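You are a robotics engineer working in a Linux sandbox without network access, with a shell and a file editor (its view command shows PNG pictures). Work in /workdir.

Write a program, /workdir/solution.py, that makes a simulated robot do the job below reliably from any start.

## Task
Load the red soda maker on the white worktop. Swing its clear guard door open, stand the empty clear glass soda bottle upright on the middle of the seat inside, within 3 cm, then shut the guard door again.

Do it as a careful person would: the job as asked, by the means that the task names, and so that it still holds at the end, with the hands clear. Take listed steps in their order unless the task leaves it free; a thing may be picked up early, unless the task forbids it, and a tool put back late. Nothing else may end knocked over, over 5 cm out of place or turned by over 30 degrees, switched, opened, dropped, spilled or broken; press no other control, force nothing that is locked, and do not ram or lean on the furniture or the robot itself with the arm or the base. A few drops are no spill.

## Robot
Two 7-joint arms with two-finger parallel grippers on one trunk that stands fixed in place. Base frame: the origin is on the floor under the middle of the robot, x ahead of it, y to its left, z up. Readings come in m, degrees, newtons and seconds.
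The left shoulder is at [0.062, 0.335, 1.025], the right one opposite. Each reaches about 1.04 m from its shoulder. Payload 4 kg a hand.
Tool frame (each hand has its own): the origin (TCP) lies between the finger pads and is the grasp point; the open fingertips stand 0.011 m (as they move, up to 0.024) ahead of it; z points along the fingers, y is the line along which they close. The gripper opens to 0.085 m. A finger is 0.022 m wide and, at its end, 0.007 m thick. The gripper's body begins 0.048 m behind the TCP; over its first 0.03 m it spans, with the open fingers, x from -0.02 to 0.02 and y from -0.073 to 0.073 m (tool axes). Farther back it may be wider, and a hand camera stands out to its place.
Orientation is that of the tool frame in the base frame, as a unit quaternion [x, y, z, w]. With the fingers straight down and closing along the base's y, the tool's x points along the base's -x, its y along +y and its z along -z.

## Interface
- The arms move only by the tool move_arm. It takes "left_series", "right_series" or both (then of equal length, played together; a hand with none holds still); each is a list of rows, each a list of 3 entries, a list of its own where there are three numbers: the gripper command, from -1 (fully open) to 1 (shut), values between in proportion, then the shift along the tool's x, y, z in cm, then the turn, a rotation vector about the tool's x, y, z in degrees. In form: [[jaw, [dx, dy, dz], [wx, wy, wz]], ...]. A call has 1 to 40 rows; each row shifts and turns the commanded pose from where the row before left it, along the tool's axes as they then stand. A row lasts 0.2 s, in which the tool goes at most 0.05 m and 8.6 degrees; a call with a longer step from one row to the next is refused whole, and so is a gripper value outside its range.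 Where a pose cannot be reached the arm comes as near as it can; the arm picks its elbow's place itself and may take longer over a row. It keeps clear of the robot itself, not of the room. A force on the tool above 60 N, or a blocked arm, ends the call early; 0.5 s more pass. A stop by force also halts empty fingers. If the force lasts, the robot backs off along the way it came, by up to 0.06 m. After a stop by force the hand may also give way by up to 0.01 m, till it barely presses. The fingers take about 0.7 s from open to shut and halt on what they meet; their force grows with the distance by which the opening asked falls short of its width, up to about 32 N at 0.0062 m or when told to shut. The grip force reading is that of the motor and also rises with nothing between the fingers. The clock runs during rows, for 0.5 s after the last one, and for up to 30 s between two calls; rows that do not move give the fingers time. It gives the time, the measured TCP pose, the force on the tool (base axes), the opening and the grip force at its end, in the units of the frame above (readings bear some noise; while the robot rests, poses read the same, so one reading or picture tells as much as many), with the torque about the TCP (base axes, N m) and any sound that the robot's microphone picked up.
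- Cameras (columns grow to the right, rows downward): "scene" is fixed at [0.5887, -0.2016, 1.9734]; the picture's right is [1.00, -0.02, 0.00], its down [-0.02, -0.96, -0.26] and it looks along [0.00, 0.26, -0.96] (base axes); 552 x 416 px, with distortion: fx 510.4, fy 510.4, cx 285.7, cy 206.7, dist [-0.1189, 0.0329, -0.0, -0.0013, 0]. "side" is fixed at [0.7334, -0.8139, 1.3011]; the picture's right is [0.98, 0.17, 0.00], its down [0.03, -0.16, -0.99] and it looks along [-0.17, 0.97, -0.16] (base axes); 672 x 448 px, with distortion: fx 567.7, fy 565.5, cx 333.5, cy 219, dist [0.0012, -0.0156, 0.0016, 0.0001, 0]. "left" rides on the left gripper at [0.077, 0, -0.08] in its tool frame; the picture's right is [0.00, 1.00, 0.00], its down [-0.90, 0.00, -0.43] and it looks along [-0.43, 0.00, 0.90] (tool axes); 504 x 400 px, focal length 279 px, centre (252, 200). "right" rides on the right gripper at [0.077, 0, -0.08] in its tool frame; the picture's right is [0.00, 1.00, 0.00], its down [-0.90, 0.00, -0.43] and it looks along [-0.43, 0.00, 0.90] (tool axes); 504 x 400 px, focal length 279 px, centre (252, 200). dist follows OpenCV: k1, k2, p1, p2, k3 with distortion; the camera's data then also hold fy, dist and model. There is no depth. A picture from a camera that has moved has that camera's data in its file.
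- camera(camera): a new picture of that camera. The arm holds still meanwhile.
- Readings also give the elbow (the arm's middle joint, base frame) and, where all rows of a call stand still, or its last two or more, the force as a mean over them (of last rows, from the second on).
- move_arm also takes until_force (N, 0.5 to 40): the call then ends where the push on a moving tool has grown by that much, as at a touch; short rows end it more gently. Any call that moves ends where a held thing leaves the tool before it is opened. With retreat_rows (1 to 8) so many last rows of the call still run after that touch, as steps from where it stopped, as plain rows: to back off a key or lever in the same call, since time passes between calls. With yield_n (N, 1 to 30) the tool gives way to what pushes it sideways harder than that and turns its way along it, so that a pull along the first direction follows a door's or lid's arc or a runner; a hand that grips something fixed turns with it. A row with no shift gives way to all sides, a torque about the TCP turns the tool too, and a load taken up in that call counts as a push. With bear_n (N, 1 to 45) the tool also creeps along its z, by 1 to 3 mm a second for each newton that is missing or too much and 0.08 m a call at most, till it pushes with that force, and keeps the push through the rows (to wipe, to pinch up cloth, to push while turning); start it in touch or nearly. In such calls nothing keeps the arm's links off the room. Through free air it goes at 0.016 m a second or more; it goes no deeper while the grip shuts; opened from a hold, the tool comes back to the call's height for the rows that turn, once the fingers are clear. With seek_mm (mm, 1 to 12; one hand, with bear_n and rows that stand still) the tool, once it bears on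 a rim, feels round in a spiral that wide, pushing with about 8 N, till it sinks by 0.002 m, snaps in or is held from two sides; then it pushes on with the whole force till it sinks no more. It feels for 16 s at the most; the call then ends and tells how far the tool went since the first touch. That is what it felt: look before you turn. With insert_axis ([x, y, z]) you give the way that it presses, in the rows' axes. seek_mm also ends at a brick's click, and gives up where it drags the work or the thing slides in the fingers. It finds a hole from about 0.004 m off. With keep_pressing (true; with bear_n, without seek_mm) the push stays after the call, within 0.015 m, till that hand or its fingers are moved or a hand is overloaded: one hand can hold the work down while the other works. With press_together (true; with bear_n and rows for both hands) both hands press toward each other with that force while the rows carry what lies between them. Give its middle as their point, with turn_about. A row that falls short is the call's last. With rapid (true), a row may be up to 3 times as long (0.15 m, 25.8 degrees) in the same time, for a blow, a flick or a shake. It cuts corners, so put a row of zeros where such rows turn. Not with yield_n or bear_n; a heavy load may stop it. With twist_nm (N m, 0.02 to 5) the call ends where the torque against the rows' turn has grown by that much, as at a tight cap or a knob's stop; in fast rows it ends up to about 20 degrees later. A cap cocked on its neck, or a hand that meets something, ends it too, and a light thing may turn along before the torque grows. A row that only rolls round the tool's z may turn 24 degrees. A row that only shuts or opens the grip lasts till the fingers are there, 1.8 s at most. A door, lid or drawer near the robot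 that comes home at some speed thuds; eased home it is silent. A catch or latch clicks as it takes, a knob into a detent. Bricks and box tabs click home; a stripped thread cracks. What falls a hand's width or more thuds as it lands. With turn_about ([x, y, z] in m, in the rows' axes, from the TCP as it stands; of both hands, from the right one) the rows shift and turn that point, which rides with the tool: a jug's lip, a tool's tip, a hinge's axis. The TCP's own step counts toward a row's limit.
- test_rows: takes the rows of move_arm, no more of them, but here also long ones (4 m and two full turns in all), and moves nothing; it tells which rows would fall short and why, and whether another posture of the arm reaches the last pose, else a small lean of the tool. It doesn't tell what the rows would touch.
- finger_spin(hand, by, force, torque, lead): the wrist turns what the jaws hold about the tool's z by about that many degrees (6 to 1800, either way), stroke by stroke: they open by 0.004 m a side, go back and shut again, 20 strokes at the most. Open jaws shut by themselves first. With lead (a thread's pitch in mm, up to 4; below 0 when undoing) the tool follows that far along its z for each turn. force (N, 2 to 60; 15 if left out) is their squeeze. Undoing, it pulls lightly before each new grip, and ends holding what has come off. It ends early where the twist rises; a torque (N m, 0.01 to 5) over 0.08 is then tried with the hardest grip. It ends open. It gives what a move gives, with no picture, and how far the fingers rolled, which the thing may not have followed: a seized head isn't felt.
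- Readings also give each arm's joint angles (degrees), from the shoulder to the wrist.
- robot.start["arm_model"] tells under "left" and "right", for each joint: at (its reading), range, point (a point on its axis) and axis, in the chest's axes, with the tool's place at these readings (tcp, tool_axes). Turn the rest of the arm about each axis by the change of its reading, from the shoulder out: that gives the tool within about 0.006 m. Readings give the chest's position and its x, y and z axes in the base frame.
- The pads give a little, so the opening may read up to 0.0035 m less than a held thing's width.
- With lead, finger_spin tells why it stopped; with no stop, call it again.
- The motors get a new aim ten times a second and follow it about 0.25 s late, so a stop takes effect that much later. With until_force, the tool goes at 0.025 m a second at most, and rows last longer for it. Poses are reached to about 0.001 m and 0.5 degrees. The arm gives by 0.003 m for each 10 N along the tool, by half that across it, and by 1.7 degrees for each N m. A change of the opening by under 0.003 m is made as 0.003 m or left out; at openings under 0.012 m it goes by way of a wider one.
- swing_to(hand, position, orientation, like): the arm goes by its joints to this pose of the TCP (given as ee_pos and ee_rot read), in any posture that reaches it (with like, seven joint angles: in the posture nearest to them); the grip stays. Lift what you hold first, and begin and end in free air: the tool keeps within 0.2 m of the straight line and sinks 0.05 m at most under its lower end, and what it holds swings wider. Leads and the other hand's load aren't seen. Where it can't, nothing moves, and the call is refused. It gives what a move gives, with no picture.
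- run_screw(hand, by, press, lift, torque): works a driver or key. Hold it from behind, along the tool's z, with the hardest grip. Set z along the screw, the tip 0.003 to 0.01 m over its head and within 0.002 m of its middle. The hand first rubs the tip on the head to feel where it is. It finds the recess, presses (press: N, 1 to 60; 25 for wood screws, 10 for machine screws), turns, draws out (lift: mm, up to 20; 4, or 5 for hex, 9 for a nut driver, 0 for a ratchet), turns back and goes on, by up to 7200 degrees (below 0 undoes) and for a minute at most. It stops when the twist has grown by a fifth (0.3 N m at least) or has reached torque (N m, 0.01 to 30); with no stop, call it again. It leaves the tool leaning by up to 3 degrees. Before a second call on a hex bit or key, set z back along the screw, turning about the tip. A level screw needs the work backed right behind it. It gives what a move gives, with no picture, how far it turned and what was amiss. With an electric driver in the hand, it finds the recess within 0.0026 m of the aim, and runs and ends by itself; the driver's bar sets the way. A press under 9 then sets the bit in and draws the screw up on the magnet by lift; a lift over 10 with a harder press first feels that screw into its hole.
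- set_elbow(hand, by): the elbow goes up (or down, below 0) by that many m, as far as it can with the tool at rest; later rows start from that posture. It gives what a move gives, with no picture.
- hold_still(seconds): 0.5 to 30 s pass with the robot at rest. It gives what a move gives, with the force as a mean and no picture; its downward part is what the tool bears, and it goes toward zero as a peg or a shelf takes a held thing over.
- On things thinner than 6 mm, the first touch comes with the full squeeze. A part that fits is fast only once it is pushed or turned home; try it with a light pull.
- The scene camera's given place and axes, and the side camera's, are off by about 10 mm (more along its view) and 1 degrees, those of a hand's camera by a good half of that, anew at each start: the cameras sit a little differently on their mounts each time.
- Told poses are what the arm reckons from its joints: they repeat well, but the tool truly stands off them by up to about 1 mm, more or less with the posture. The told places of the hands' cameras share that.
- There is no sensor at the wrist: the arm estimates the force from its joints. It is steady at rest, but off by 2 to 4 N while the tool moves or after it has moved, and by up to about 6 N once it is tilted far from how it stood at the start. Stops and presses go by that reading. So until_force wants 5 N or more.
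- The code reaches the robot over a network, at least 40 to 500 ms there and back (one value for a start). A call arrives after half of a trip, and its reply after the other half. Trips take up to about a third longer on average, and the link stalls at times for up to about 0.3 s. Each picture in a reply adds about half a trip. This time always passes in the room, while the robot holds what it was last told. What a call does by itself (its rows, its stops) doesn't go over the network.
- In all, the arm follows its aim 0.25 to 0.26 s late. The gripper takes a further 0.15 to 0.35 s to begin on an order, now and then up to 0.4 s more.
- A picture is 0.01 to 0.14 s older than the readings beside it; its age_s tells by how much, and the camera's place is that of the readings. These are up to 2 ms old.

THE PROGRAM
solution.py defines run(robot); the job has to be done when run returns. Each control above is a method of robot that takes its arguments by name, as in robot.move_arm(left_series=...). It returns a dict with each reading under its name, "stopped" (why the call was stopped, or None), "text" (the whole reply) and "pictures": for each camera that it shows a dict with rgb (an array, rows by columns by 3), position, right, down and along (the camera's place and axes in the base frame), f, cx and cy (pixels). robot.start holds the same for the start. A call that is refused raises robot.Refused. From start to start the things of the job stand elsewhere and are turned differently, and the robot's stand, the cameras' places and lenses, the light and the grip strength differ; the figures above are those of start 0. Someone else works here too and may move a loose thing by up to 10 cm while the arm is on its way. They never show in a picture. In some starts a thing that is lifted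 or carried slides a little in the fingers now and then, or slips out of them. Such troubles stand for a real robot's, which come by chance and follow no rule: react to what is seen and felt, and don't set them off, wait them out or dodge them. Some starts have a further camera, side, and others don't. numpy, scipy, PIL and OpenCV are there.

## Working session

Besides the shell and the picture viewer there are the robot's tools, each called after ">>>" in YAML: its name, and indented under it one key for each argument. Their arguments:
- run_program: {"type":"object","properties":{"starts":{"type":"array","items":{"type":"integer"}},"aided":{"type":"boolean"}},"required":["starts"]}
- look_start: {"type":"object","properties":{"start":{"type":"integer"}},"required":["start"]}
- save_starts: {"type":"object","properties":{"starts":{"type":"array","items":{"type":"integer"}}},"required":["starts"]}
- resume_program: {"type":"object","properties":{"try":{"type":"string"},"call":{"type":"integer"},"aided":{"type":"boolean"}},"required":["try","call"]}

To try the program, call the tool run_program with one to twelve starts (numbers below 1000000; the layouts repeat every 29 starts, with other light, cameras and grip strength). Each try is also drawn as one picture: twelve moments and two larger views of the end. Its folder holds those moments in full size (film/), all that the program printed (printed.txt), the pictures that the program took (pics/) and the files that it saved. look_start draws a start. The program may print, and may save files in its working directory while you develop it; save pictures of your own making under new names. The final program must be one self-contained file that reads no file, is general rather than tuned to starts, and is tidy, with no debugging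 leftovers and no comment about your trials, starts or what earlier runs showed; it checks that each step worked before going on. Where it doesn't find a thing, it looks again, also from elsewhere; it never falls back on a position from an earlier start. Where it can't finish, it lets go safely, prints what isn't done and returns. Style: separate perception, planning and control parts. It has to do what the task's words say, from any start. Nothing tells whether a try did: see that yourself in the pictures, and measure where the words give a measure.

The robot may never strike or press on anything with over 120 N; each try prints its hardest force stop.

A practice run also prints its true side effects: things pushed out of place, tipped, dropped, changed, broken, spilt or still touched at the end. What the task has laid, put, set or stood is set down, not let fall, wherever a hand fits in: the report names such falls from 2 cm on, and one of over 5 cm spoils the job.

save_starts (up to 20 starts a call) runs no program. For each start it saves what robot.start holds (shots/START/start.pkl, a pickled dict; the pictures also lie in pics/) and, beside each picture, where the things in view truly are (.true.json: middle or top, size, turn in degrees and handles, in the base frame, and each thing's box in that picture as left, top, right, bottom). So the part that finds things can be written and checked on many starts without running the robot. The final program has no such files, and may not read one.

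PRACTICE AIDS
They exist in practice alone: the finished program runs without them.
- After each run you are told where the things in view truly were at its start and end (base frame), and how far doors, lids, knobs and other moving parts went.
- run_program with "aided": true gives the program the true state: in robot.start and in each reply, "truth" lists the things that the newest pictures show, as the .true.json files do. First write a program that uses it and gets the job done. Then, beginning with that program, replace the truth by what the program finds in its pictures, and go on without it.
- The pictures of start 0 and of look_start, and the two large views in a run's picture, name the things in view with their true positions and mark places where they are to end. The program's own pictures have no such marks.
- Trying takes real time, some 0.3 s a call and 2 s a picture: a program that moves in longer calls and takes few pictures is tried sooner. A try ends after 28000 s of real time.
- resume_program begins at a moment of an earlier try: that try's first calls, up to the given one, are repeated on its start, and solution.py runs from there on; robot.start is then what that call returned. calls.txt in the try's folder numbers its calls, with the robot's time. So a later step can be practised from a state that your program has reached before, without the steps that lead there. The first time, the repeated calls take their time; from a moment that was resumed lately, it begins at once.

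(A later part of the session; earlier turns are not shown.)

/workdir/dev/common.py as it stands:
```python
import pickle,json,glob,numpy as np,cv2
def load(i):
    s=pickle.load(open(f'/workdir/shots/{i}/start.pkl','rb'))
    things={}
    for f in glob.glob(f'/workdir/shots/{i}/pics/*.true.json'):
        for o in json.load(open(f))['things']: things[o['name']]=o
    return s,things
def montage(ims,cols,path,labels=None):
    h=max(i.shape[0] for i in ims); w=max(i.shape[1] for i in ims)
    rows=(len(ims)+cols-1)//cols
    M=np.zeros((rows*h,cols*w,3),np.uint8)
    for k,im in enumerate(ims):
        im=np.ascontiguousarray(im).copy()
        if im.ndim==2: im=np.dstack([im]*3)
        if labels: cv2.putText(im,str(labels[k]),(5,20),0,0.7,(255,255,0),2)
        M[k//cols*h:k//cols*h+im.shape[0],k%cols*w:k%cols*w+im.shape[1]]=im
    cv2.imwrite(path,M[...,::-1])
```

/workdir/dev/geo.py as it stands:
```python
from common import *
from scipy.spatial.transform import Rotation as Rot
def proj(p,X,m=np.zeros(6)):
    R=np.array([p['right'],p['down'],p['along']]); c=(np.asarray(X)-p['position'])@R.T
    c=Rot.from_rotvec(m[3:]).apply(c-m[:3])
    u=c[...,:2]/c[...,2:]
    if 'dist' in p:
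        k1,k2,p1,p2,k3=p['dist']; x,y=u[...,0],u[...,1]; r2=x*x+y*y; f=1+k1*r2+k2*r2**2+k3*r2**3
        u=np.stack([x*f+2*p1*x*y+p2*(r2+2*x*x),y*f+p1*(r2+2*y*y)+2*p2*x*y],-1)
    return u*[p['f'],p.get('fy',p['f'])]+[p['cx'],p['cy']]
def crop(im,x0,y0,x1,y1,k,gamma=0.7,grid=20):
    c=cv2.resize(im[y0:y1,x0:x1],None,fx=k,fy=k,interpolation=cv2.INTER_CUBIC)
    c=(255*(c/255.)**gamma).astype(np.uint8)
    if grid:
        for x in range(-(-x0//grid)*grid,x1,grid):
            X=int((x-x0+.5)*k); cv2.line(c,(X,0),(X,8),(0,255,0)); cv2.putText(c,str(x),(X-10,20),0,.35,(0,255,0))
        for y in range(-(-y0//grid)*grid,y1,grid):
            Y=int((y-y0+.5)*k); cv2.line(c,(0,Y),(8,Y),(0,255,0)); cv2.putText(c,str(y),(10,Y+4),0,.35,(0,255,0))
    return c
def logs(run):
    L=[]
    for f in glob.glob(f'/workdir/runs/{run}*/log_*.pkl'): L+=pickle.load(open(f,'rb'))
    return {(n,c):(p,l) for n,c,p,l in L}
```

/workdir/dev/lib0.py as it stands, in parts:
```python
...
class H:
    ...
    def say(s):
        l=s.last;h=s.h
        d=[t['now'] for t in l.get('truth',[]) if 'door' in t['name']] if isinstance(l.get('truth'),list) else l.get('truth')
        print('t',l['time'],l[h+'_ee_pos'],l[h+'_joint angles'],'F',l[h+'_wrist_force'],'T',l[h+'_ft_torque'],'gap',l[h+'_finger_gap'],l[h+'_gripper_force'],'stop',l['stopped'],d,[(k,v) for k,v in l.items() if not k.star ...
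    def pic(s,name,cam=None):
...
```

View /workdir/view/a.png

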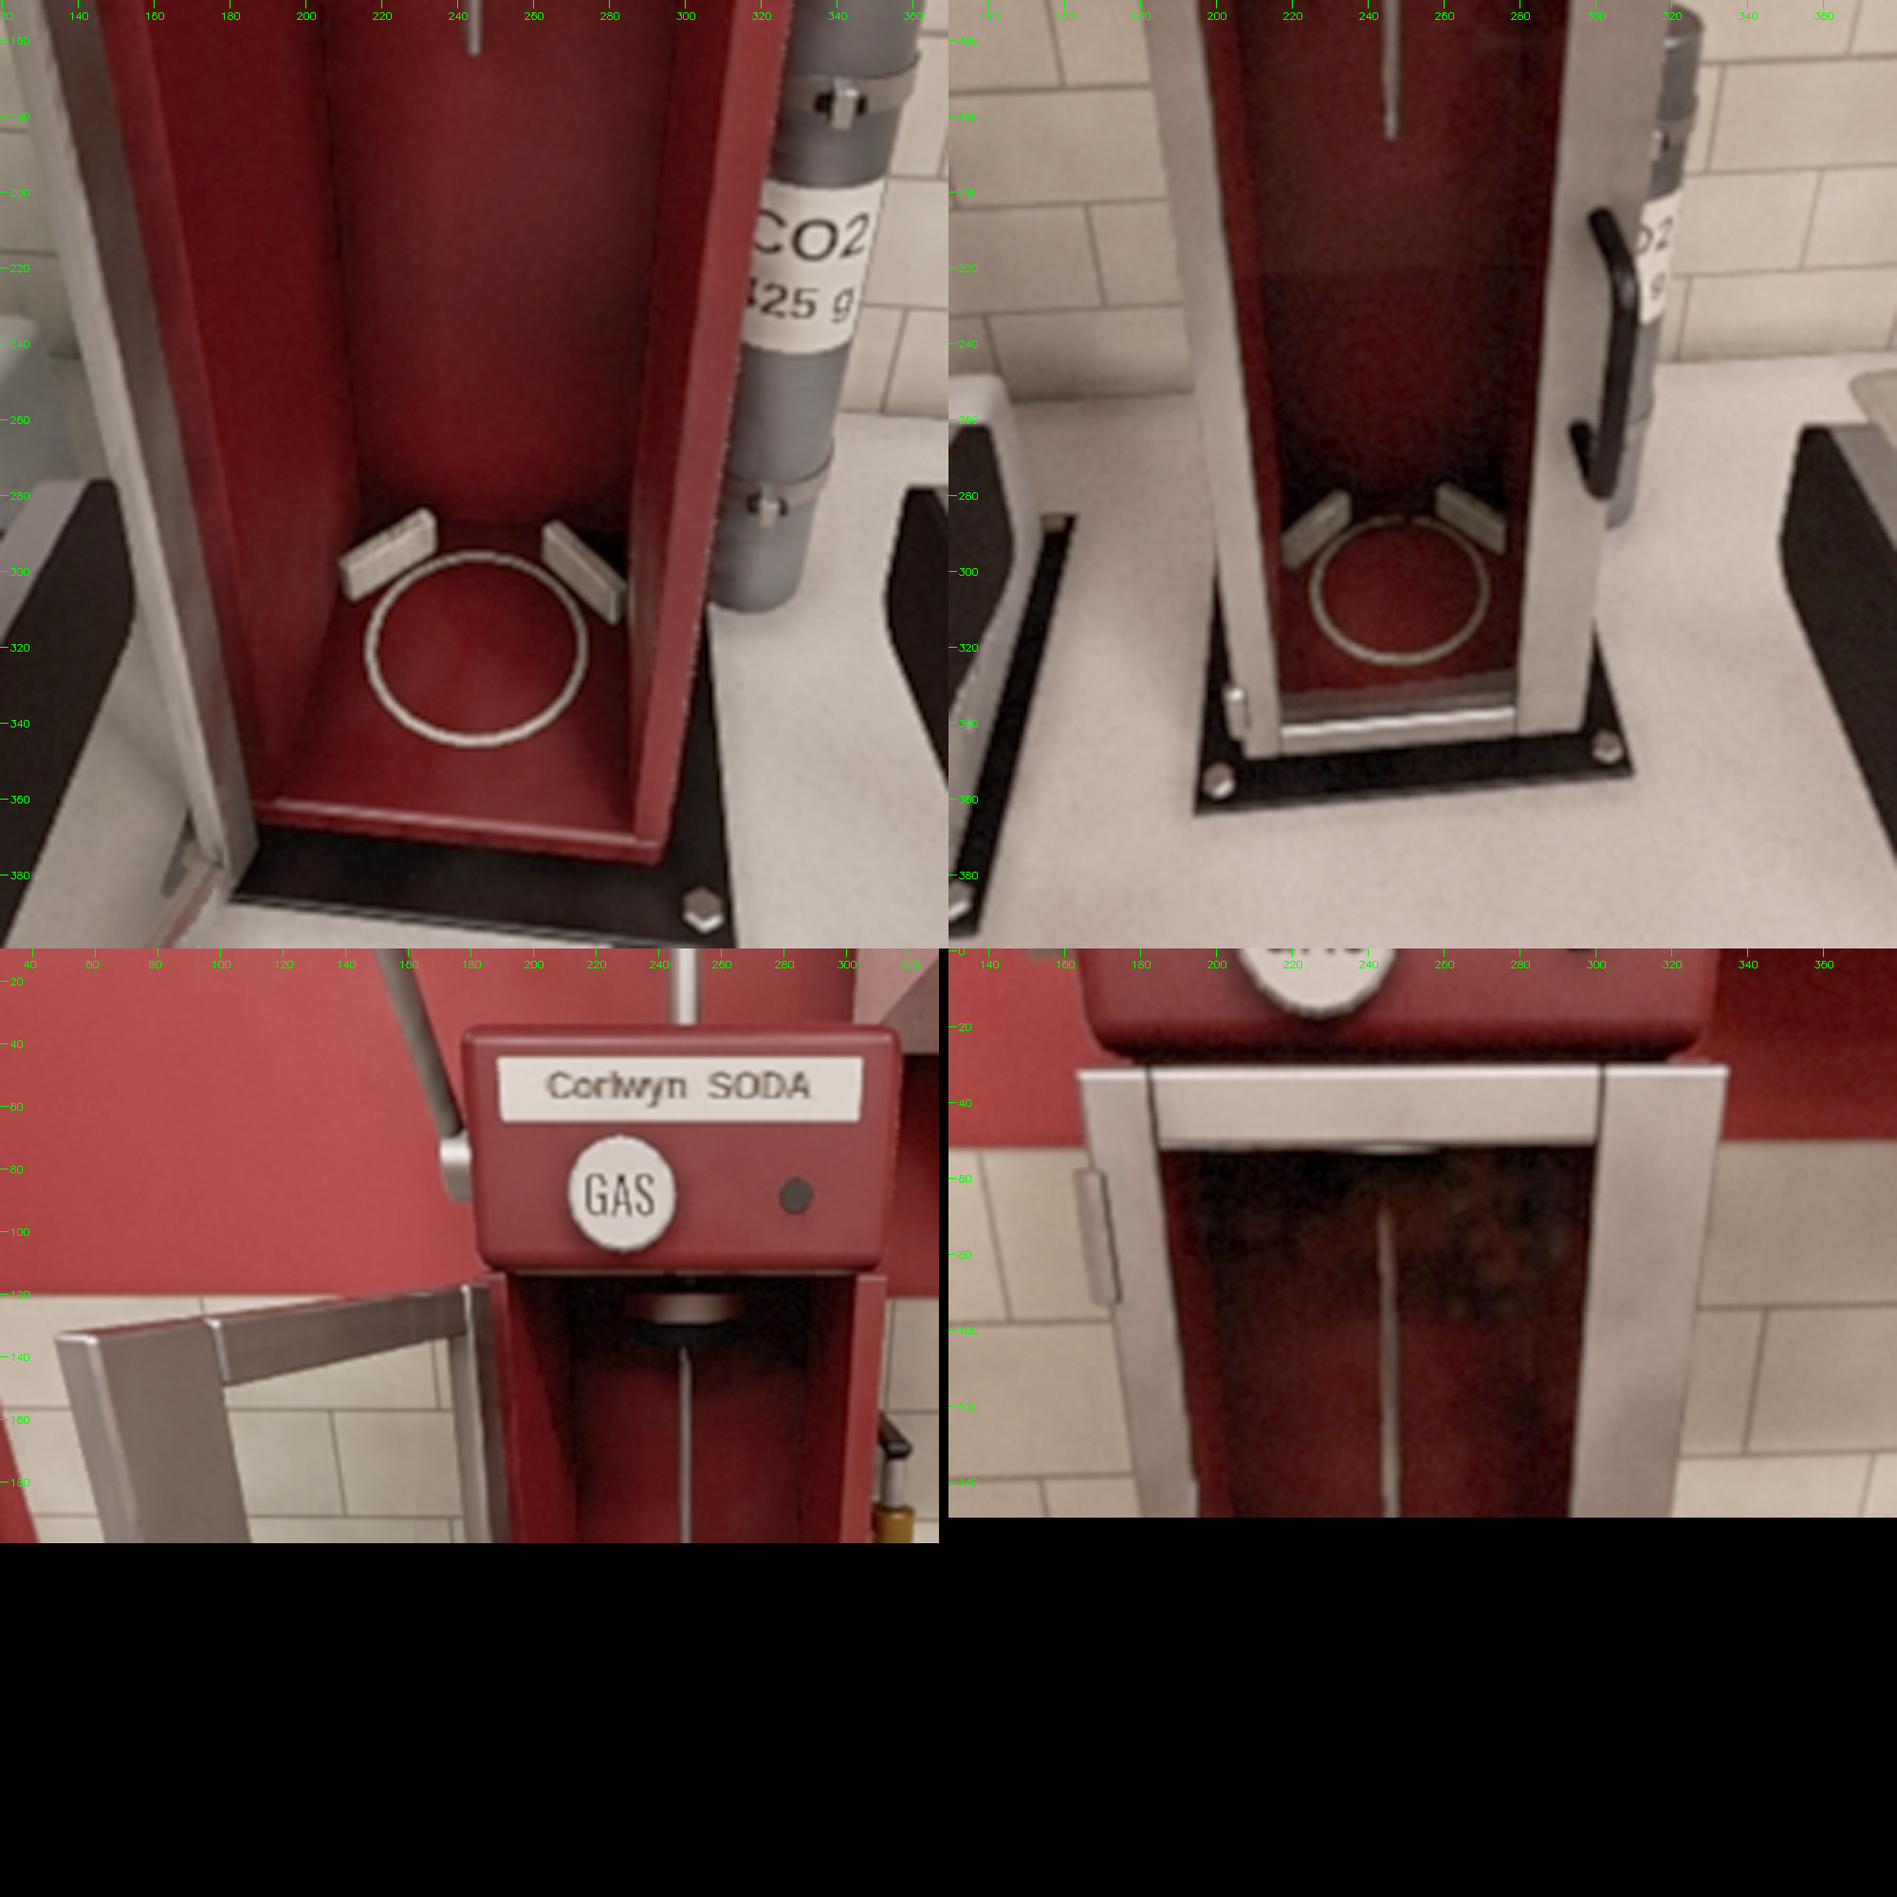

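```bash
cd /workdir/dev; cat >> geo.py <<'E'
def back(p,uv,axis,val,o=(0.915,0,0)):
    d=np.array(p['right'])*(uv[0]-p['cx'])/p['f']+np.array(p['down'])*(uv[1]-p['cy'])/p['f']+p['along']
    c=np.array(p['position'])-o
    return c+d*(val-c[axis])/d[axis]
E
python3 -c "
from geo import *
np.set_printoptions(precision=4,suppress=True)
D=logs('006')
p=D['h2','right'][0]; f=lambda X,Y:(120+X/.966/4-.5,150+Y/.966/4-.5)
for n,q in dict(rc=(485,661),rl=(377,661),rr=(594,661),rf=(485,755),rb=(485,566),fl=(280,820),fr=(647,855),fro=(678,862),v1=(358,612),v2=(445,555),v3=(555,575),v4=(625,637),bk=(640,540)).items(): print(n,back(p,f(*q),2,.93))
print('tube',back(p,f(483,57),0,0))
print('wall',back(p,f(757,0),0,-.075),back(p,f(803,0),0,-.075),back(p,f(143,0),0,-.075))
p=D['a2','left'][0]; f=lambda X,Y:(130+(X-966)/.966/4-.5,150+Y/.966/4-.5)
print('ring',back(p,f(1426,601),2,.93))
for n,q in dict(pl=(1216,830),pr=(1665,790)).items(): print(n,back(p,f(*q),2,.91))
for n,q in dict(bl=(1242,790),br=(1637,758)).items(): print(n,back(p,f(*q),2,.922))
for n,q in dict(dl=(1267,772),dr=(1612,742),dli=(1304,768),dri=(1547,745),rail=(1420,731),h1=(1630,215),h2=(1609,435)).items(): print(n,back(p,f(*q),0,-.087))
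f=lambda X,Y:(130+(X-966)/.966/4-.5,(Y-966)/.966/4-.5)
for n,q in dict(tl=(1098,1090),tr=(1761,1086),tli=(1182,1170),tri=(1626,1165)).items(): print(n,back(p,f(*q),0,-.087))
p=D['h','right'][0]; f=lambda X,Y:(30+X/.966/3.3-.5,10+(Y-966)/.966/3.3-.5)
for n,q in dict(htl=(470,1044),htr=(920,1044),hbl=(487,1295),hbr=(902,1295),ltl=(506,1076),lbr=(877,1142),gas=(634,1215),gasl=(580,1215),wl=(515,1298),wr=(873,1298),wro=(902,1298)).items(): print(n,back(p,f(*q),0,-.075))
print('door edge',[ (lambda v:(v,np.hypot(v[0]+.087,v[1]-.075)))(back(p,f(*q),2,1.388)) for q in [(57,1360),(97,1362),(220,1347)]])
"

```

```text
rc [-0.0141 -0.0025  0.93  ]
rl [-0.018   0.0399  0.93  ]
rr [-0.01   -0.0454  0.93  ]
rf [-0.0528 -0.0068  0.93  ]
rb [0.0325 0.0027 0.93  ]
fl [-0.0827  0.0608  0.93  ]
fr [-0.0827 -0.0649  0.93  ]
fro [-0.0841 -0.0752  0.93  ]
v1 [0.004  0.0522 0.93  ]
v2 [0.0368 0.0207 0.93  ]
v3 [ 0.0305 -0.0277  0.93  ]
v4 [ 0.0022 -0.0576  0.93  ]
bk [ 0.0533 -0.0643  0.93  ]
tube [ 0.     -0.0021  1.181 ]
wall [-0.075  -0.0667  1.2279] [-0.075  -0.0758  1.2283] [-0.075   0.0622  1.223 ]
ring [-0.0072  0.0003  0.93  ]
pl [-0.1012  0.0989  0.91  ]
pr [-0.1015 -0.0988  0.91  ]
bl [-0.0917  0.0873  0.922 ]
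br [-0.093  -0.0871  0.922 ]
dl [-0.087   0.0764  0.9259]
dr [-0.087  -0.0769  0.9259]
dli [-0.087   0.0603  0.9265]
dri [-0.087  -0.0473  0.9279]
rail [-0.087   0.0092  0.9461]
h1 [-0.087  -0.0596  1.2043]
h2 [-0.087  -0.0604  1.1114]
tl [-0.087   0.0761  1.3852]
tr [-0.087  -0.0736  1.3861]
tli [-0.087   0.0598  1.3696]
tri [-0.087  -0.0434  1.3702]
htl [-0.075   0.0688  1.4581]
htr [-0.075  -0.0755  1.4579]
hbl [-0.075   0.0703  1.3811]
hbr [-0.075  -0.0757  1.381 ]
ltl [-0.075   0.058   1.4491]
lbr [-0.075  -0.0636  1.4296]
gas [-0.075   0.0178  1.4072]
gasl [-0.075   0.0362  1.4072]
wl [-0.075   0.0605  1.3801]
wr [-0.075  -0.0655  1.38  ]
wro [-0.075  -0.0757  1.38  ]
door edge [(array([-0.2976,  0.0667,  1.388 ]), np.float64(0.21079765554078664)), (array([-0.2994,  0.061 ,  1.388 ]), np.float64(0.212812044129646)), (array([-0.2853,  0.0543,  1.388 ]), np.float64(0.19934192727241795))]
```

```bash
cd /workdir/dev; python3 -c "
from geo import *
for i in range(29):
    s,_=load(i)
    print(i,[(c[:2],p['f'],p.get('model'),p.get('dist',[0])[0]) for c,p in s['pictures'].items()])
" | sed 's/np.float64//g' | head -12
python3 -c "
from geo import *
print(set((c,p.get('model'),p['rgb'].shape,p['f'] if c in('left','right') else 0) for i in range(29) for c,p in load(i)[0]['pictures'].items()))
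D=logs('006');E=logs('004')
montage([crop(D['j2','right'][0]['rgb'],180,150,330,390,4,1.2),crop(E['f','side'][0]['rgb'],280,190,430,430,4,1.2),crop(D['f2','left'][0]['rgb'],230,160,380,400,4,1.2)],3,'../view/a.png')
"
```

```text
0 [('sc', 510.4, 'radial', (-0.1189)), ('ri', 278.9, None, 0), ('le', 278.9, None, 0), ('si', 567.7, 'radial', (0.0012))]
1 [('sc', 510.4, 'radial', (-0.1189)), ('ri', 278.9, None, 0), ('le', 278.9, None, 0), ('si', 610.6, 'radial', (0.0012))]
2 [('sc', 510.4, 'radial', (-0.1189)), ('ri', 278.9, None, 0), ('le', 278.9, None, 0), ('si', 610.6, 'radial', (0.0012))]
3 [('sc', 510.4, 'radial', (-0.1189)), ('ri', 278.9, None, 0), ('le', 278.9, None, 0), ('si', 610.6, 'radial', (0.0012))]
4 [('sc', 510.4, 'radial', (-0.1189)), ('ri', 278.9, None, 0), ('le', 278.9, None, 0), ('si', 610.6, 'radial', (0.0012))]
5 [('sc', 463.0, 'radial', (-0.1189)), ('ri', 278.9, None, 0), ('le', 278.9, None, 0), ('si', 610.6, 'radial', (0.0012))]
6 [('sc', 510.4, 'radial', (-0.1189)), ('ri', 278.9, None, 0), ('le', 278.9, None, 0), ('si', 610.6, 'radial', (0.0012))]
7 [('sc', 510.4, 'radial', (-0.1189)), ('ri', 278.9, None, 0), ('le', 278.9, None, 0), ('si', 610.6, 'radial', (0.0012))]
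8 [('sc', 510.4, 'radial', (-0.1189)), ('ri', 278.9, None, 0), ('le', 278.9, None, 0), ('si', 583.1, 'radial', (0.0012))]
9 [('sc', 510.4, 'radial', (-0.1189)), ('ri', 278.9, None, 0), ('le', 278.9, None, 0), ('si', 569.8, 'radial', (0.0012))]
10 [('sc', 466.3, 'radial', (-0.1189)), ('ri', 278.9, None, 0), ('le', 278.9, None, 0), ('si', 610.6, 'radial', (0.0012))]
11 [('sc', 510.4, 'radial', (-0.1189)), ('ri', 278.9, None, 0), ('le', 278.9, None, 0), ('si', 610.6, 'radial', (0.0012))]
{('right', None, (400, 504, 3), 278.9), ('left', None, (400, 504, 3), 278.9), ('side', 'radial', (448, 672, 3), 0), ('scene', 'radial', (416, 552, 3), 0)}
```

View /workdir/view/a.png

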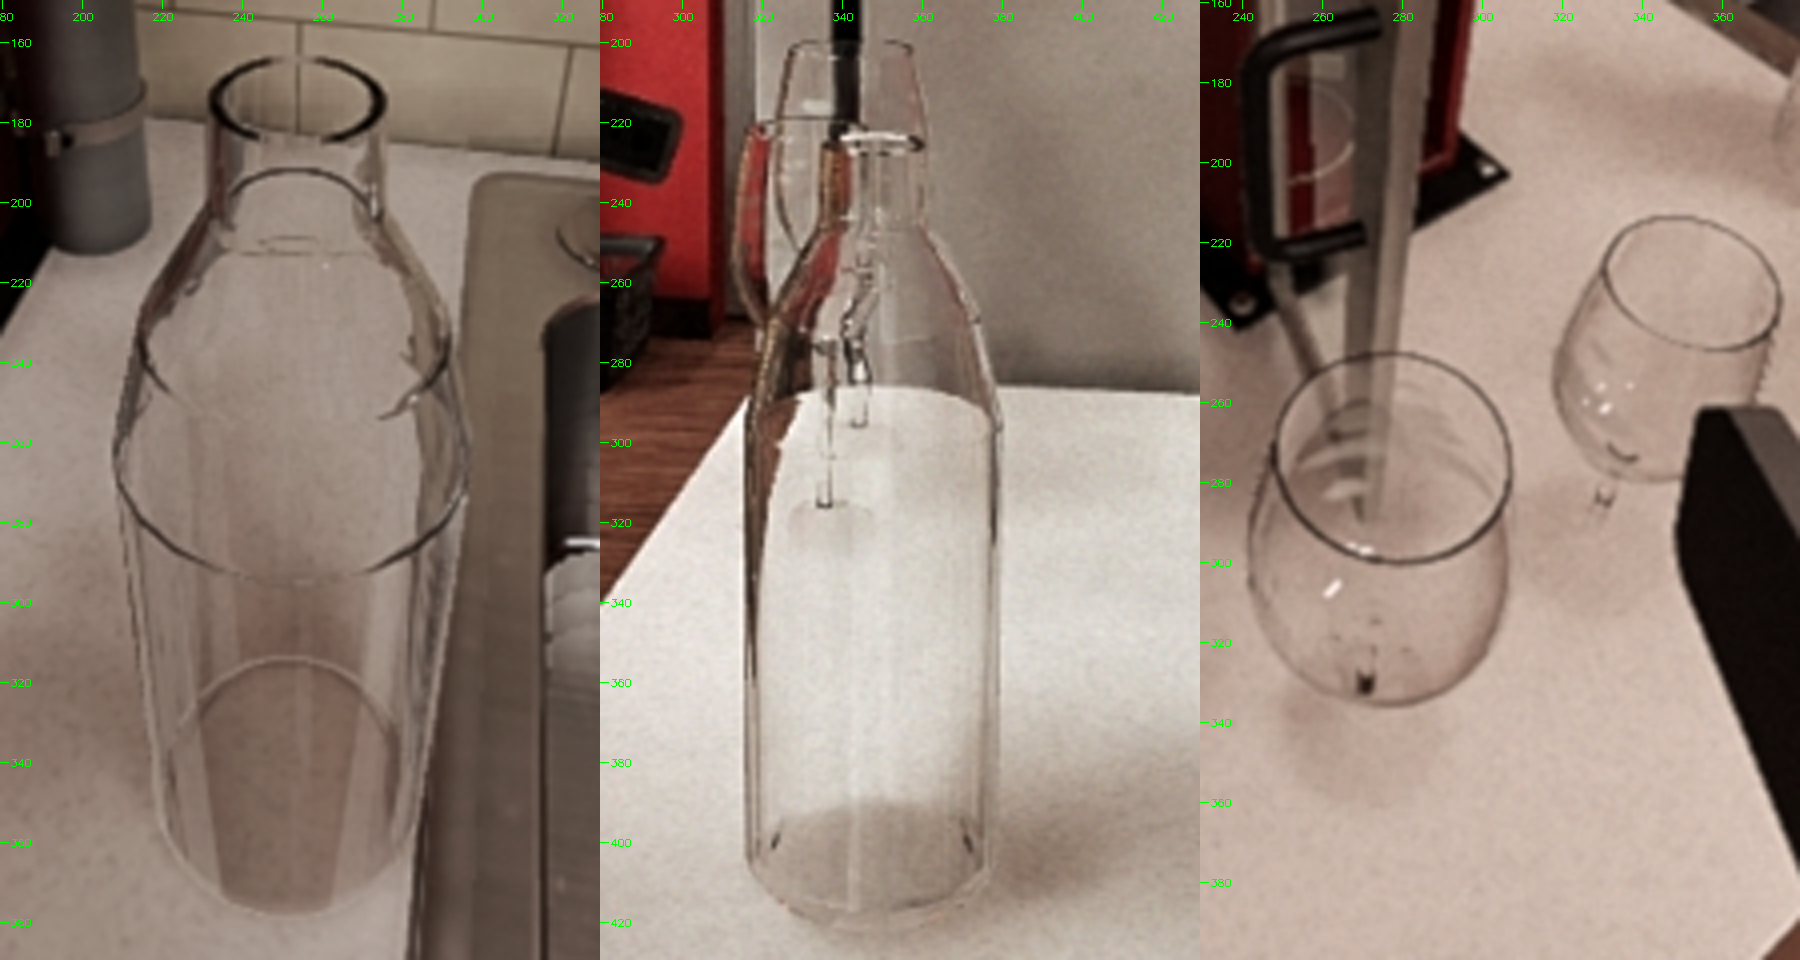

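```bash
cd /workdir
cd dev; cat > p0_head.py <<'E'
"""Load the soda maker: open its guard door, stand the bottle on the seat, shut the door.

Parts: shapes (what the things look like), perception (where they are), planning (how an
arm gets there), control (moving and checking) and the job itself.

The maker's own frame has its origin on the worktop under the middle of the seat, x pointing
into the cabin, y to the hinge side and z up. Lengths are in m, angles in radians.
"""
from dataclasses import dataclass, field, replace

import cv2
import numpy as np
from scipy import ndimage
from scipy.spatial.transform import Rotation

HANDS = ("left", "right")
UP = np.array([0.0, 0.0, 1.0])


class Trouble(Exception):
    """A step did not work out."""


def about_z(angle):
    c, s = np.cos(angle), np.sin(angle)
    return np.array([[c, -s, 0.0], [s, c, 0.0], [0.0, 0.0, 1.0]])


def norm(vectors):
    return np.linalg.norm(vectors, axis=-1)


@dataclass(frozen=True)
class Pose:
    pos: np.ndarray
    rot: np.ndarray

    def outward(self, points):
        """Points of this frame, given in the parent frame."""
        return np.asarray(points) @ self.rot.T + self.pos

    def inward(self, points):
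        """Points of the parent frame, given in this frame."""
        return (np.asarray(points) - self.pos) @ self.rot

    def __matmul__(self, inner):
        return Pose(self.outward(inner.pos), self.rot @ inner.rot)

    def moved(self, by):
        return Pose(self.pos + by, self.rot)

    def backed(self, distance):
        return self.moved(-distance * self.rot[:, 2])

E
cat > p1_shapes.py <<'E'

# ---------------------------------------------------------------- shapes

DARK, LIGHT, UNKNOWN = -1, 1, 0
WORKTOP_HEIGHT = 0.91
SEAT_HEIGHT = 0.02
HINGE = np.array([-0.087, 0.075, 0.0])
HANDLE = np.array([-0.036, -0.135, 0.25])
DOOR_WIDTH = 0.151

# Boxes as (low corner, high corner, shade); those of the door are measured from the hinge.
BODY_BOXES = (
    ((-0.100, -0.099, 0.000), (0.100, 0.099, 0.008), DARK),
    ((-0.075, -0.075, 0.008), (0.075, 0.075, 0.020), DARK),
    ((-0.075, 0.065, 0.020), (0.075, 0.075, 0.478), DARK),
    ((-0.075, -0.075, 0.020), (0.075, -0.065, 0.478), DARK),
    ((0.065, -0.065, 0.020), (0.075, 0.065, 0.478), DARK),
    ((-0.075, -0.075, 0.478), (0.075, 0.075, 0.558), DARK),
    ((-0.0755, -0.062, 0.528), (-0.075, 0.062, 0.548), LIGHT),
)
DOOR_BOXES = (
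    ((0.000, -0.016, 0.022), (0.010, 0.000, 0.478), LIGHT),
    ((0.000, -0.150, 0.022), (0.010, -0.120, 0.478), LIGHT),
    ((0.000, -0.120, 0.462), (0.010, -0.016, 0.478), LIGHT),
    ((0.000, -0.120, 0.022), (0.010, -0.016, 0.038), LIGHT),
    ((-0.041, -0.140, 0.205), (-0.031, -0.130, 0.295), DARK),
    ((-0.033, -0.140, 0.198), (0.000, -0.130, 0.208), DARK),
    ((-0.033, -0.140, 0.292), (0.000, -0.130, 0.302), DARK),
)


def fingertip(gap):
    """How far the fingertips stand ahead of the TCP at this opening."""
    return np.sqrt(0.057 ** 2 - (gap / 2 - 0.005) ** 2) - 0.032


def finger_boxes(gap):
    """The pads, and blanks that cover the links behind them, in the tool frame."""
    tip, inner = fingertip(gap), gap / 2
    left = (((-0.011, inner, tip - 0.036), (0.011, inner + 0.007, tip), DARK),
            ((-0.011, inner + 0.007, tip - 0.036), (0.014, inner + 0.018, tip - 0.001), UNKNOWN),
            ((-0.022, inner - 0.006, -0.06), (0.022, 0.08, tip - 0.034), UNKNOWN))
    right = tuple(((lo[0], -hi[1], lo[2]), (hi[0], -lo[1], hi[2]), shade) for lo, hi, shade in left)
    return left + right


def door_pose(maker, angle):
    return maker @ Pose(HINGE, about_z(-angle))

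E
cat > p2_vision.py <<'E'

# ---------------------------------------------------------------- perception

@dataclass(frozen=True)
class Camera:
    """A pinhole camera; the pose's axes are the picture's right, down and along."""
    pose: Pose
    focal: np.ndarray
    centre: np.ndarray

    def project(self, points):
        local = self.pose.inward(points)
        return local[..., :2] / np.maximum(local[..., 2:], 1e-3) * self.focal + self.centre

    def rays(self, pixels):
        flat = (pixels - self.centre) / self.focal
        return np.concatenate([flat, np.ones_like(flat[..., :1])], -1) @ self.pose.rot.T

    def remounted(self, error):
        return replace(self, pose=self.pose @ Pose(error[:3], Rotation.from_rotvec(error[3:]).as_matrix()))


class View:
    """One undistorted picture, with the hand that carried the camera, if any."""

    def __init__(self, name, picture, tool=None, gap=None):
        self.name, self.tool, self.gap = name, tool, gap
        focal = np.array([picture["f"], picture.get("fy", picture["f"])])
        centre = np.array([picture["cx"], picture["cy"]]) - 0.5
        axes = Rotation.from_matrix(np.array([picture[k] for k in ("right", "down", "along")]).T)
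        self.told = Camera(Pose(np.array(picture["position"]), axes.as_matrix()), focal, centre)
        rgb = np.ascontiguousarray(picture["rgb"])
        if picture.get("dist") is not None:
            matrix = np.array([[focal[0], 0, centre[0]], [0, focal[1], centre[1]], [0, 0, 1]])
            rgb = cv2.undistort(rgb, matrix, np.array(picture["dist"], float))
        self.rgb = rgb.astype(np.float32)
        self.size = np.array(rgb.shape[1::-1])
        self.grey = cv2.GaussianBlur(self.rgb[..., 1], (0, 0), 0.7)

    def shows(self, pixels, margin=2):
        return np.all((pixels >= margin) & (pixels <= self.size - 1 - margin), -1)


def sample(image, pixels):
    return ndimage.map_coordinates(image, [pixels[..., 1], pixels[..., 0]], order=1, mode="nearest")


def cast(camera, pixels, solids):
    """Shade and depth of the nearest box behind each pixel; empty space counts as light."""
    rays = camera.rays(pixels)
    shade, depth = np.full(len(rays), LIGHT), np.full(len(rays), np.inf)
    for pose, boxes in solids:
        start, local = pose.inward(camera.pose.pos), rays @ pose.rot + 1e-12
        for lo, hi, box_shade in boxes:
            a, b = (lo - start) / local, (hi - start) / local
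            enter, leave = np.minimum(a, b).max(1), np.maximum(a, b).min(1)
            hit = (enter < leave) & (enter > 0) & (enter < depth)
            shade[hit], depth[hit] = box_shade, enter[hit]
    return shade, depth


def box_edges(boxes, spacing):
    """Points along the edges of boxes, and the direction of the edge at each."""
    points, directions = [], []
    for lo, hi, shade in boxes:
        lo, size = np.array(lo), np.subtract(hi, lo)
        for axis in np.flatnonzero((size > 1.5 * spacing) & (shade != UNKNOWN)):
            count = int(size[axis] / spacing)
            for corner in ((0, 0, 0), (0, 0, 1), (0, 1, 0), (0, 1, 1)):
                part = np.tile(np.roll(corner, axis), (count, 1)).astype(float)
                part[:, axis] = (np.arange(count) + 0.5) / count
                points.append(lo + part * size)
                directions.append(np.tile(np.eye(3)[axis], (count, 1)))
    return np.vstack(points), np.vstack(directions)


def visible_edges(view, camera, solids, index, spacing):
    """Edge points of one solid that part dark from light: local points, pixels, normals to the light."""
    pose, boxes = solids[index]
    local, directions = box_edges(boxes, spacing)
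    pixels = camera.project(pose.outward(local))
    keep = view.shows(pixels, 4)
    local, directions, pixels = local[keep], directions[keep], pixels[keep]
    along = camera.project(pose.outward(local + 1e-3 * directions)) - pixels
    normals = along[:, ::-1] * [1, -1] / (norm(along)[:, None] + 1e-12)
    ahead, ahead_depth = cast(camera, pixels + 0.1 * normals, solids)
    behind, behind_depth = cast(camera, pixels - 0.1 * normals, solids)
    depth = camera.pose.inward(pose.outward(local))[:, 2]
    keep = (ahead * behind < 0) & (np.minimum(ahead_depth, behind_depth) > depth - 0.006)
    return local[keep], pixels[keep], (normals * ahead[:, None])[keep]


def edge_offsets(view, pixels, normals, reach):
    """Offset along each normal to the likeliest step from dark to light, and that step's contrast."""
    steps = np.arange(-reach - 1.0, reach + 1.01, 0.5)
    profile = sample(view.grey, pixels[:, None] + steps[:, None] * normals[:, None])
    rise = profile[:, 2:] - profile[:, :-2]
    contrast = (rise / (profile[:, 2:] + profile[:, :-2] + 40))[:, 1:-1]
    steps, before, here, after = steps[2:-2], rise[:, :-2], rise[:, 1:-1], rise[:, 2:]
    contrast = np.where((here >= before) & (here > after), contrast, 0)
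    best = np.argmax(np.minimum(contrast, 0.15) * np.exp(-0.7 * (steps / reach) ** 2), 1)
    before, here, after, contrast = (a[np.arange(len(best)), best] for a in (before, here, after, contrast))
    shift = 0.25 * (after - before) / np.maximum(2 * here - before - after, 1e-6)
    return steps[best] + np.clip(shift, -0.5, 0.5), contrast

E
cat > fitdims.py <<'E'
import sys
from geo import *
for f in ('p0_head','p1_shapes','p2_vision'): exec(open(f+'.py').read())
from scipy.optimize import least_squares
np.set_printoptions(precision=4,suppress=True,linewidth=200)
V=[]
for run in ('004','005','006'):
    for (n,c),(p,l) in logs(run).items():
        if c not in HANDS: continue
        if run=='005' and n not in ('a','b','c','o10','o30','o50','g'): continue
        if run=='006' and n in ('r','s','t','q','u','v','w','p'): continue
        tr=[t for t in (l.get('truth') or []) if 'door' in t['name']]
        ang=np.radians(tr[0]['now']) if tr else (0 if run=='004' else np.radians(107))
        v=View(run+c,p,Pose(np.array(l[c+'_ee_pos']),Rot.from_quat(l[c+'_ee_rot']).as_matrix()),l[c+'_finger_gap']); v.ang=ang; v.n=n; V.append(v)
maker=Pose(np.array([.915,0,.91]),np.eye(3))
names=sorted({v.name for v in V}); M={n:np.zeros(6) for n in names}
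P0=dict(px=.100,py=.099,pz=.008,w=.075,wb=.075,hz=.558,d0=0.,d1=.010,y0=0.,y1=-.016,y2=-.120,y3=-.150,z0=.022,z1=.038,z2=.462,z3=.478,hx=-.036,hy=-.135,hr=.005,h0=.203,h1=.297,ft=0.,fg=0.,fx=.011,fx2=.011)
def model(P,v):
    g=type('o',(),P)
    body=(((-g.px,-g.py,0),(g.px,g.py,g.pz),DARK),((-.075,-g.w,.008),(g.wb,g.w,.02),DARK),((-.075,.065,.02),(g.wb,g.w,.478),DARK),((-.075,-g.w,.02),(g.wb,-.065,.478),DARK),((.065,-.065,.02),(.075,.065,.478),DARK),((-.075,-.075,.478),(.075,.075,g.hz),DARK))
    door=(((g.d0,g.y1,g.z0),(g.d1,g.y0,g.z3),LIGHT),((g.d0,g.y3,g.z0),(g.d1,g.y2,g.z3),LIGHT),((g.d0,g.y2,g.z2),(g.d1,g.y1,g.z3),LIGHT),((g.d0,g.y2,g.z0),(g.d1,g.y1,g.z1),LIGHT),
      ((g.hx-g.hr,g.hy-g.hr,.21),(g.hx+g.hr,g.hy+g.hr,.29),DARK),((-.03,g.hy-g.hr,g.h0-g.hr),(0,g.hy+g.hr,g.h0+g.hr),DARK),((-.03,g.hy-g.hr,g.h1-g.hr),(0,g.hy+g.hr,g.h1+g.hr),DARK))
    F=[]
    for lo,hi,s in finger_boxes(v.gap+g.fg):
        lo=np.array(lo)+[0,0,g.ft];hi=np.array(hi)+[0,0,g.ft]
        if s==DARK: lo[0]=-g.fx; hi[0]=g.fx2
        F.append((lo,hi,s))
    return [(maker,body),(door_pose(maker,v.ang),door),(v.tool,F)]
def parts(boxes,loc):
    # express points as (box, fraction)
    lo=np.array([b[0] for b in boxes]);hi=np.array([b[1] for b in boxes])
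    fr=(loc[:,None]-lo)/(hi-lo); ins=np.all((fr>-1e-6)&(fr<1+1e-6),2)&(((np.abs(fr)<1e-6)|(np.abs(fr-1)<1e-6)).sum(2)>=2)
    k=ins.argmax(1); return k,fr[np.arange(len(k)),k]
P=dict(P0); keys=list(P0)
for it,reach in enumerate([16,12,8,5,3,3,2,2]):
    A=[]
    for v in V:
        cam=v.told.remounted(M[v.name]); S=model(P,v)
        for i in range(3):
            if i==2 and v.gap<.08: continue
            loc,px,nr=visible_edges(v,cam,S,i,.002 if i==2 else .008)
            if not len(loc): continue
            off,con=edge_offsets(v,px,nr,reach); ok=con>.04
            k,fr=parts(S[i][1],loc[ok]); A.append((v,i,k,fr,(px+off[:,None]*nr)[ok],nr[ok]))
    free=keys if it>2 else []
    def res(x):
        Q=dict(P); Q.update(zip(free,x[6*len(names):])); out=[]; last=None
        for v,i,k,fr,tg,nr in A:
            if v is not last: j=names.index(v.name); cam=v.told.remounted(x[6*j:6*j+6]); S=model(Q,v); last=v
            lo=np.array([b[0] for b in S[i][1]])[k];hi=np.array([b[1] for b in S[i][1]])[k]
            out.append(((cam.project(S[i][0].outward(lo+fr*(hi-lo)))-tg)*nr).sum(1)*(.5 if i==2 else 1))
        out.append(np.array([(Q[k]-P0[k])/.003 for k in free]))
        return np.concatenate(out)
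    r=least_squares(res,np.r_[np.concatenate([M[n] for n in names]),[P[k] for k in free]],loss='cauchy',f_scale=reach/4,x_scale=.003,max_nfev=6)
    for j,n in enumerate(names): M[n]=r.x[6*j:6*j+6]
    P.update(zip(free,r.x[6*len(names):])); print(reach,len(r.fun),np.median(np.abs(r.fun)))
print({k:round(float(x),4) for k,x in P.items()})
for n in names: print(n,M[n][:3]*1000,np.degrees(M[n][3:]))
pickle.dump(M,open('mounts.pkl','wb'))
ims=[]
for v in [v for v in V if (v.name,v.n) in [('006left','a2'),('006left','rest'),('006right','g'),('006left','f2')]]:
    im=crop(v.rgb.astype(np.uint8),60,0,444,400,2.2,grid=0); cam=v.told.remounted(M[v.name]); S=model(P,v)
    for i in range(3):
        loc,px,nr=visible_edges(v,cam,S,i,.002 if i==2 else .008)
        off,con=edge_offsets(v,px,nr,2)
        for q,o,c in zip(px,off,con): cv2.circle(im,tuple(np.round((q-[60,0]+.5)*2.2-.5).astype(int)),1,(0,255,0) if abs(o)<1 and c>.04 else (0,128,255),-1)
    ims.append(im)
montage(ims,2,'../view/a.png')
E
time python3 fitdims.py
```

```text
16 7628 0.8333560881038019
12 7860 0.7635563973171295
8 7797 0.6887787358740047
5 7608 0.4706567003313141
3 7623 0.35601630830189207
3 7625 0.3542640384735779
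2 7243 0.32630174219846764
2 7167 0.32451029367264794
{'px': 0.0994, 'py': 0.0993, 'pz': 0.0035, 'w': 0.0734, 'wb': 0.0767, 'hz': 0.5575, 'd0': -0.0002, 'd1': 0.0113, 'y0': -0.001, 'y1': -0.014, 'y2': -0.1217, 'y3': -0.1496, 'z0': 0.0208, 'z1': 0.0345, 'z2': 0.4613, 'z3': 0.4757, 'hx': -0.0355, 'hy': -0.1349, 'hr': 0.0035, 'h0': 0.2031, 'h1': 0.2933, 'ft': -0.0018, 'fg': -0.0008, 'fx': 0.0106, 'fx2': 0.0084}
004right [-1.2861  4.5675 -1.1857] [ 0.626   0.5632 -0.3546]
005right [ 0.3229 -6.6933 -1.8978] [ 0.4595 -0.4505 -0.2696]
006left [ 1.1947 -2.1962  0.6221] [ 0.1202 -0.3093  0.1383]
006right [ 0.9431 -6.5533 -2.3924] [ 0.431  -0.4679 -0.2658]
real	0m11.176s
user	0m14.916s
sys	0m0.286s
```

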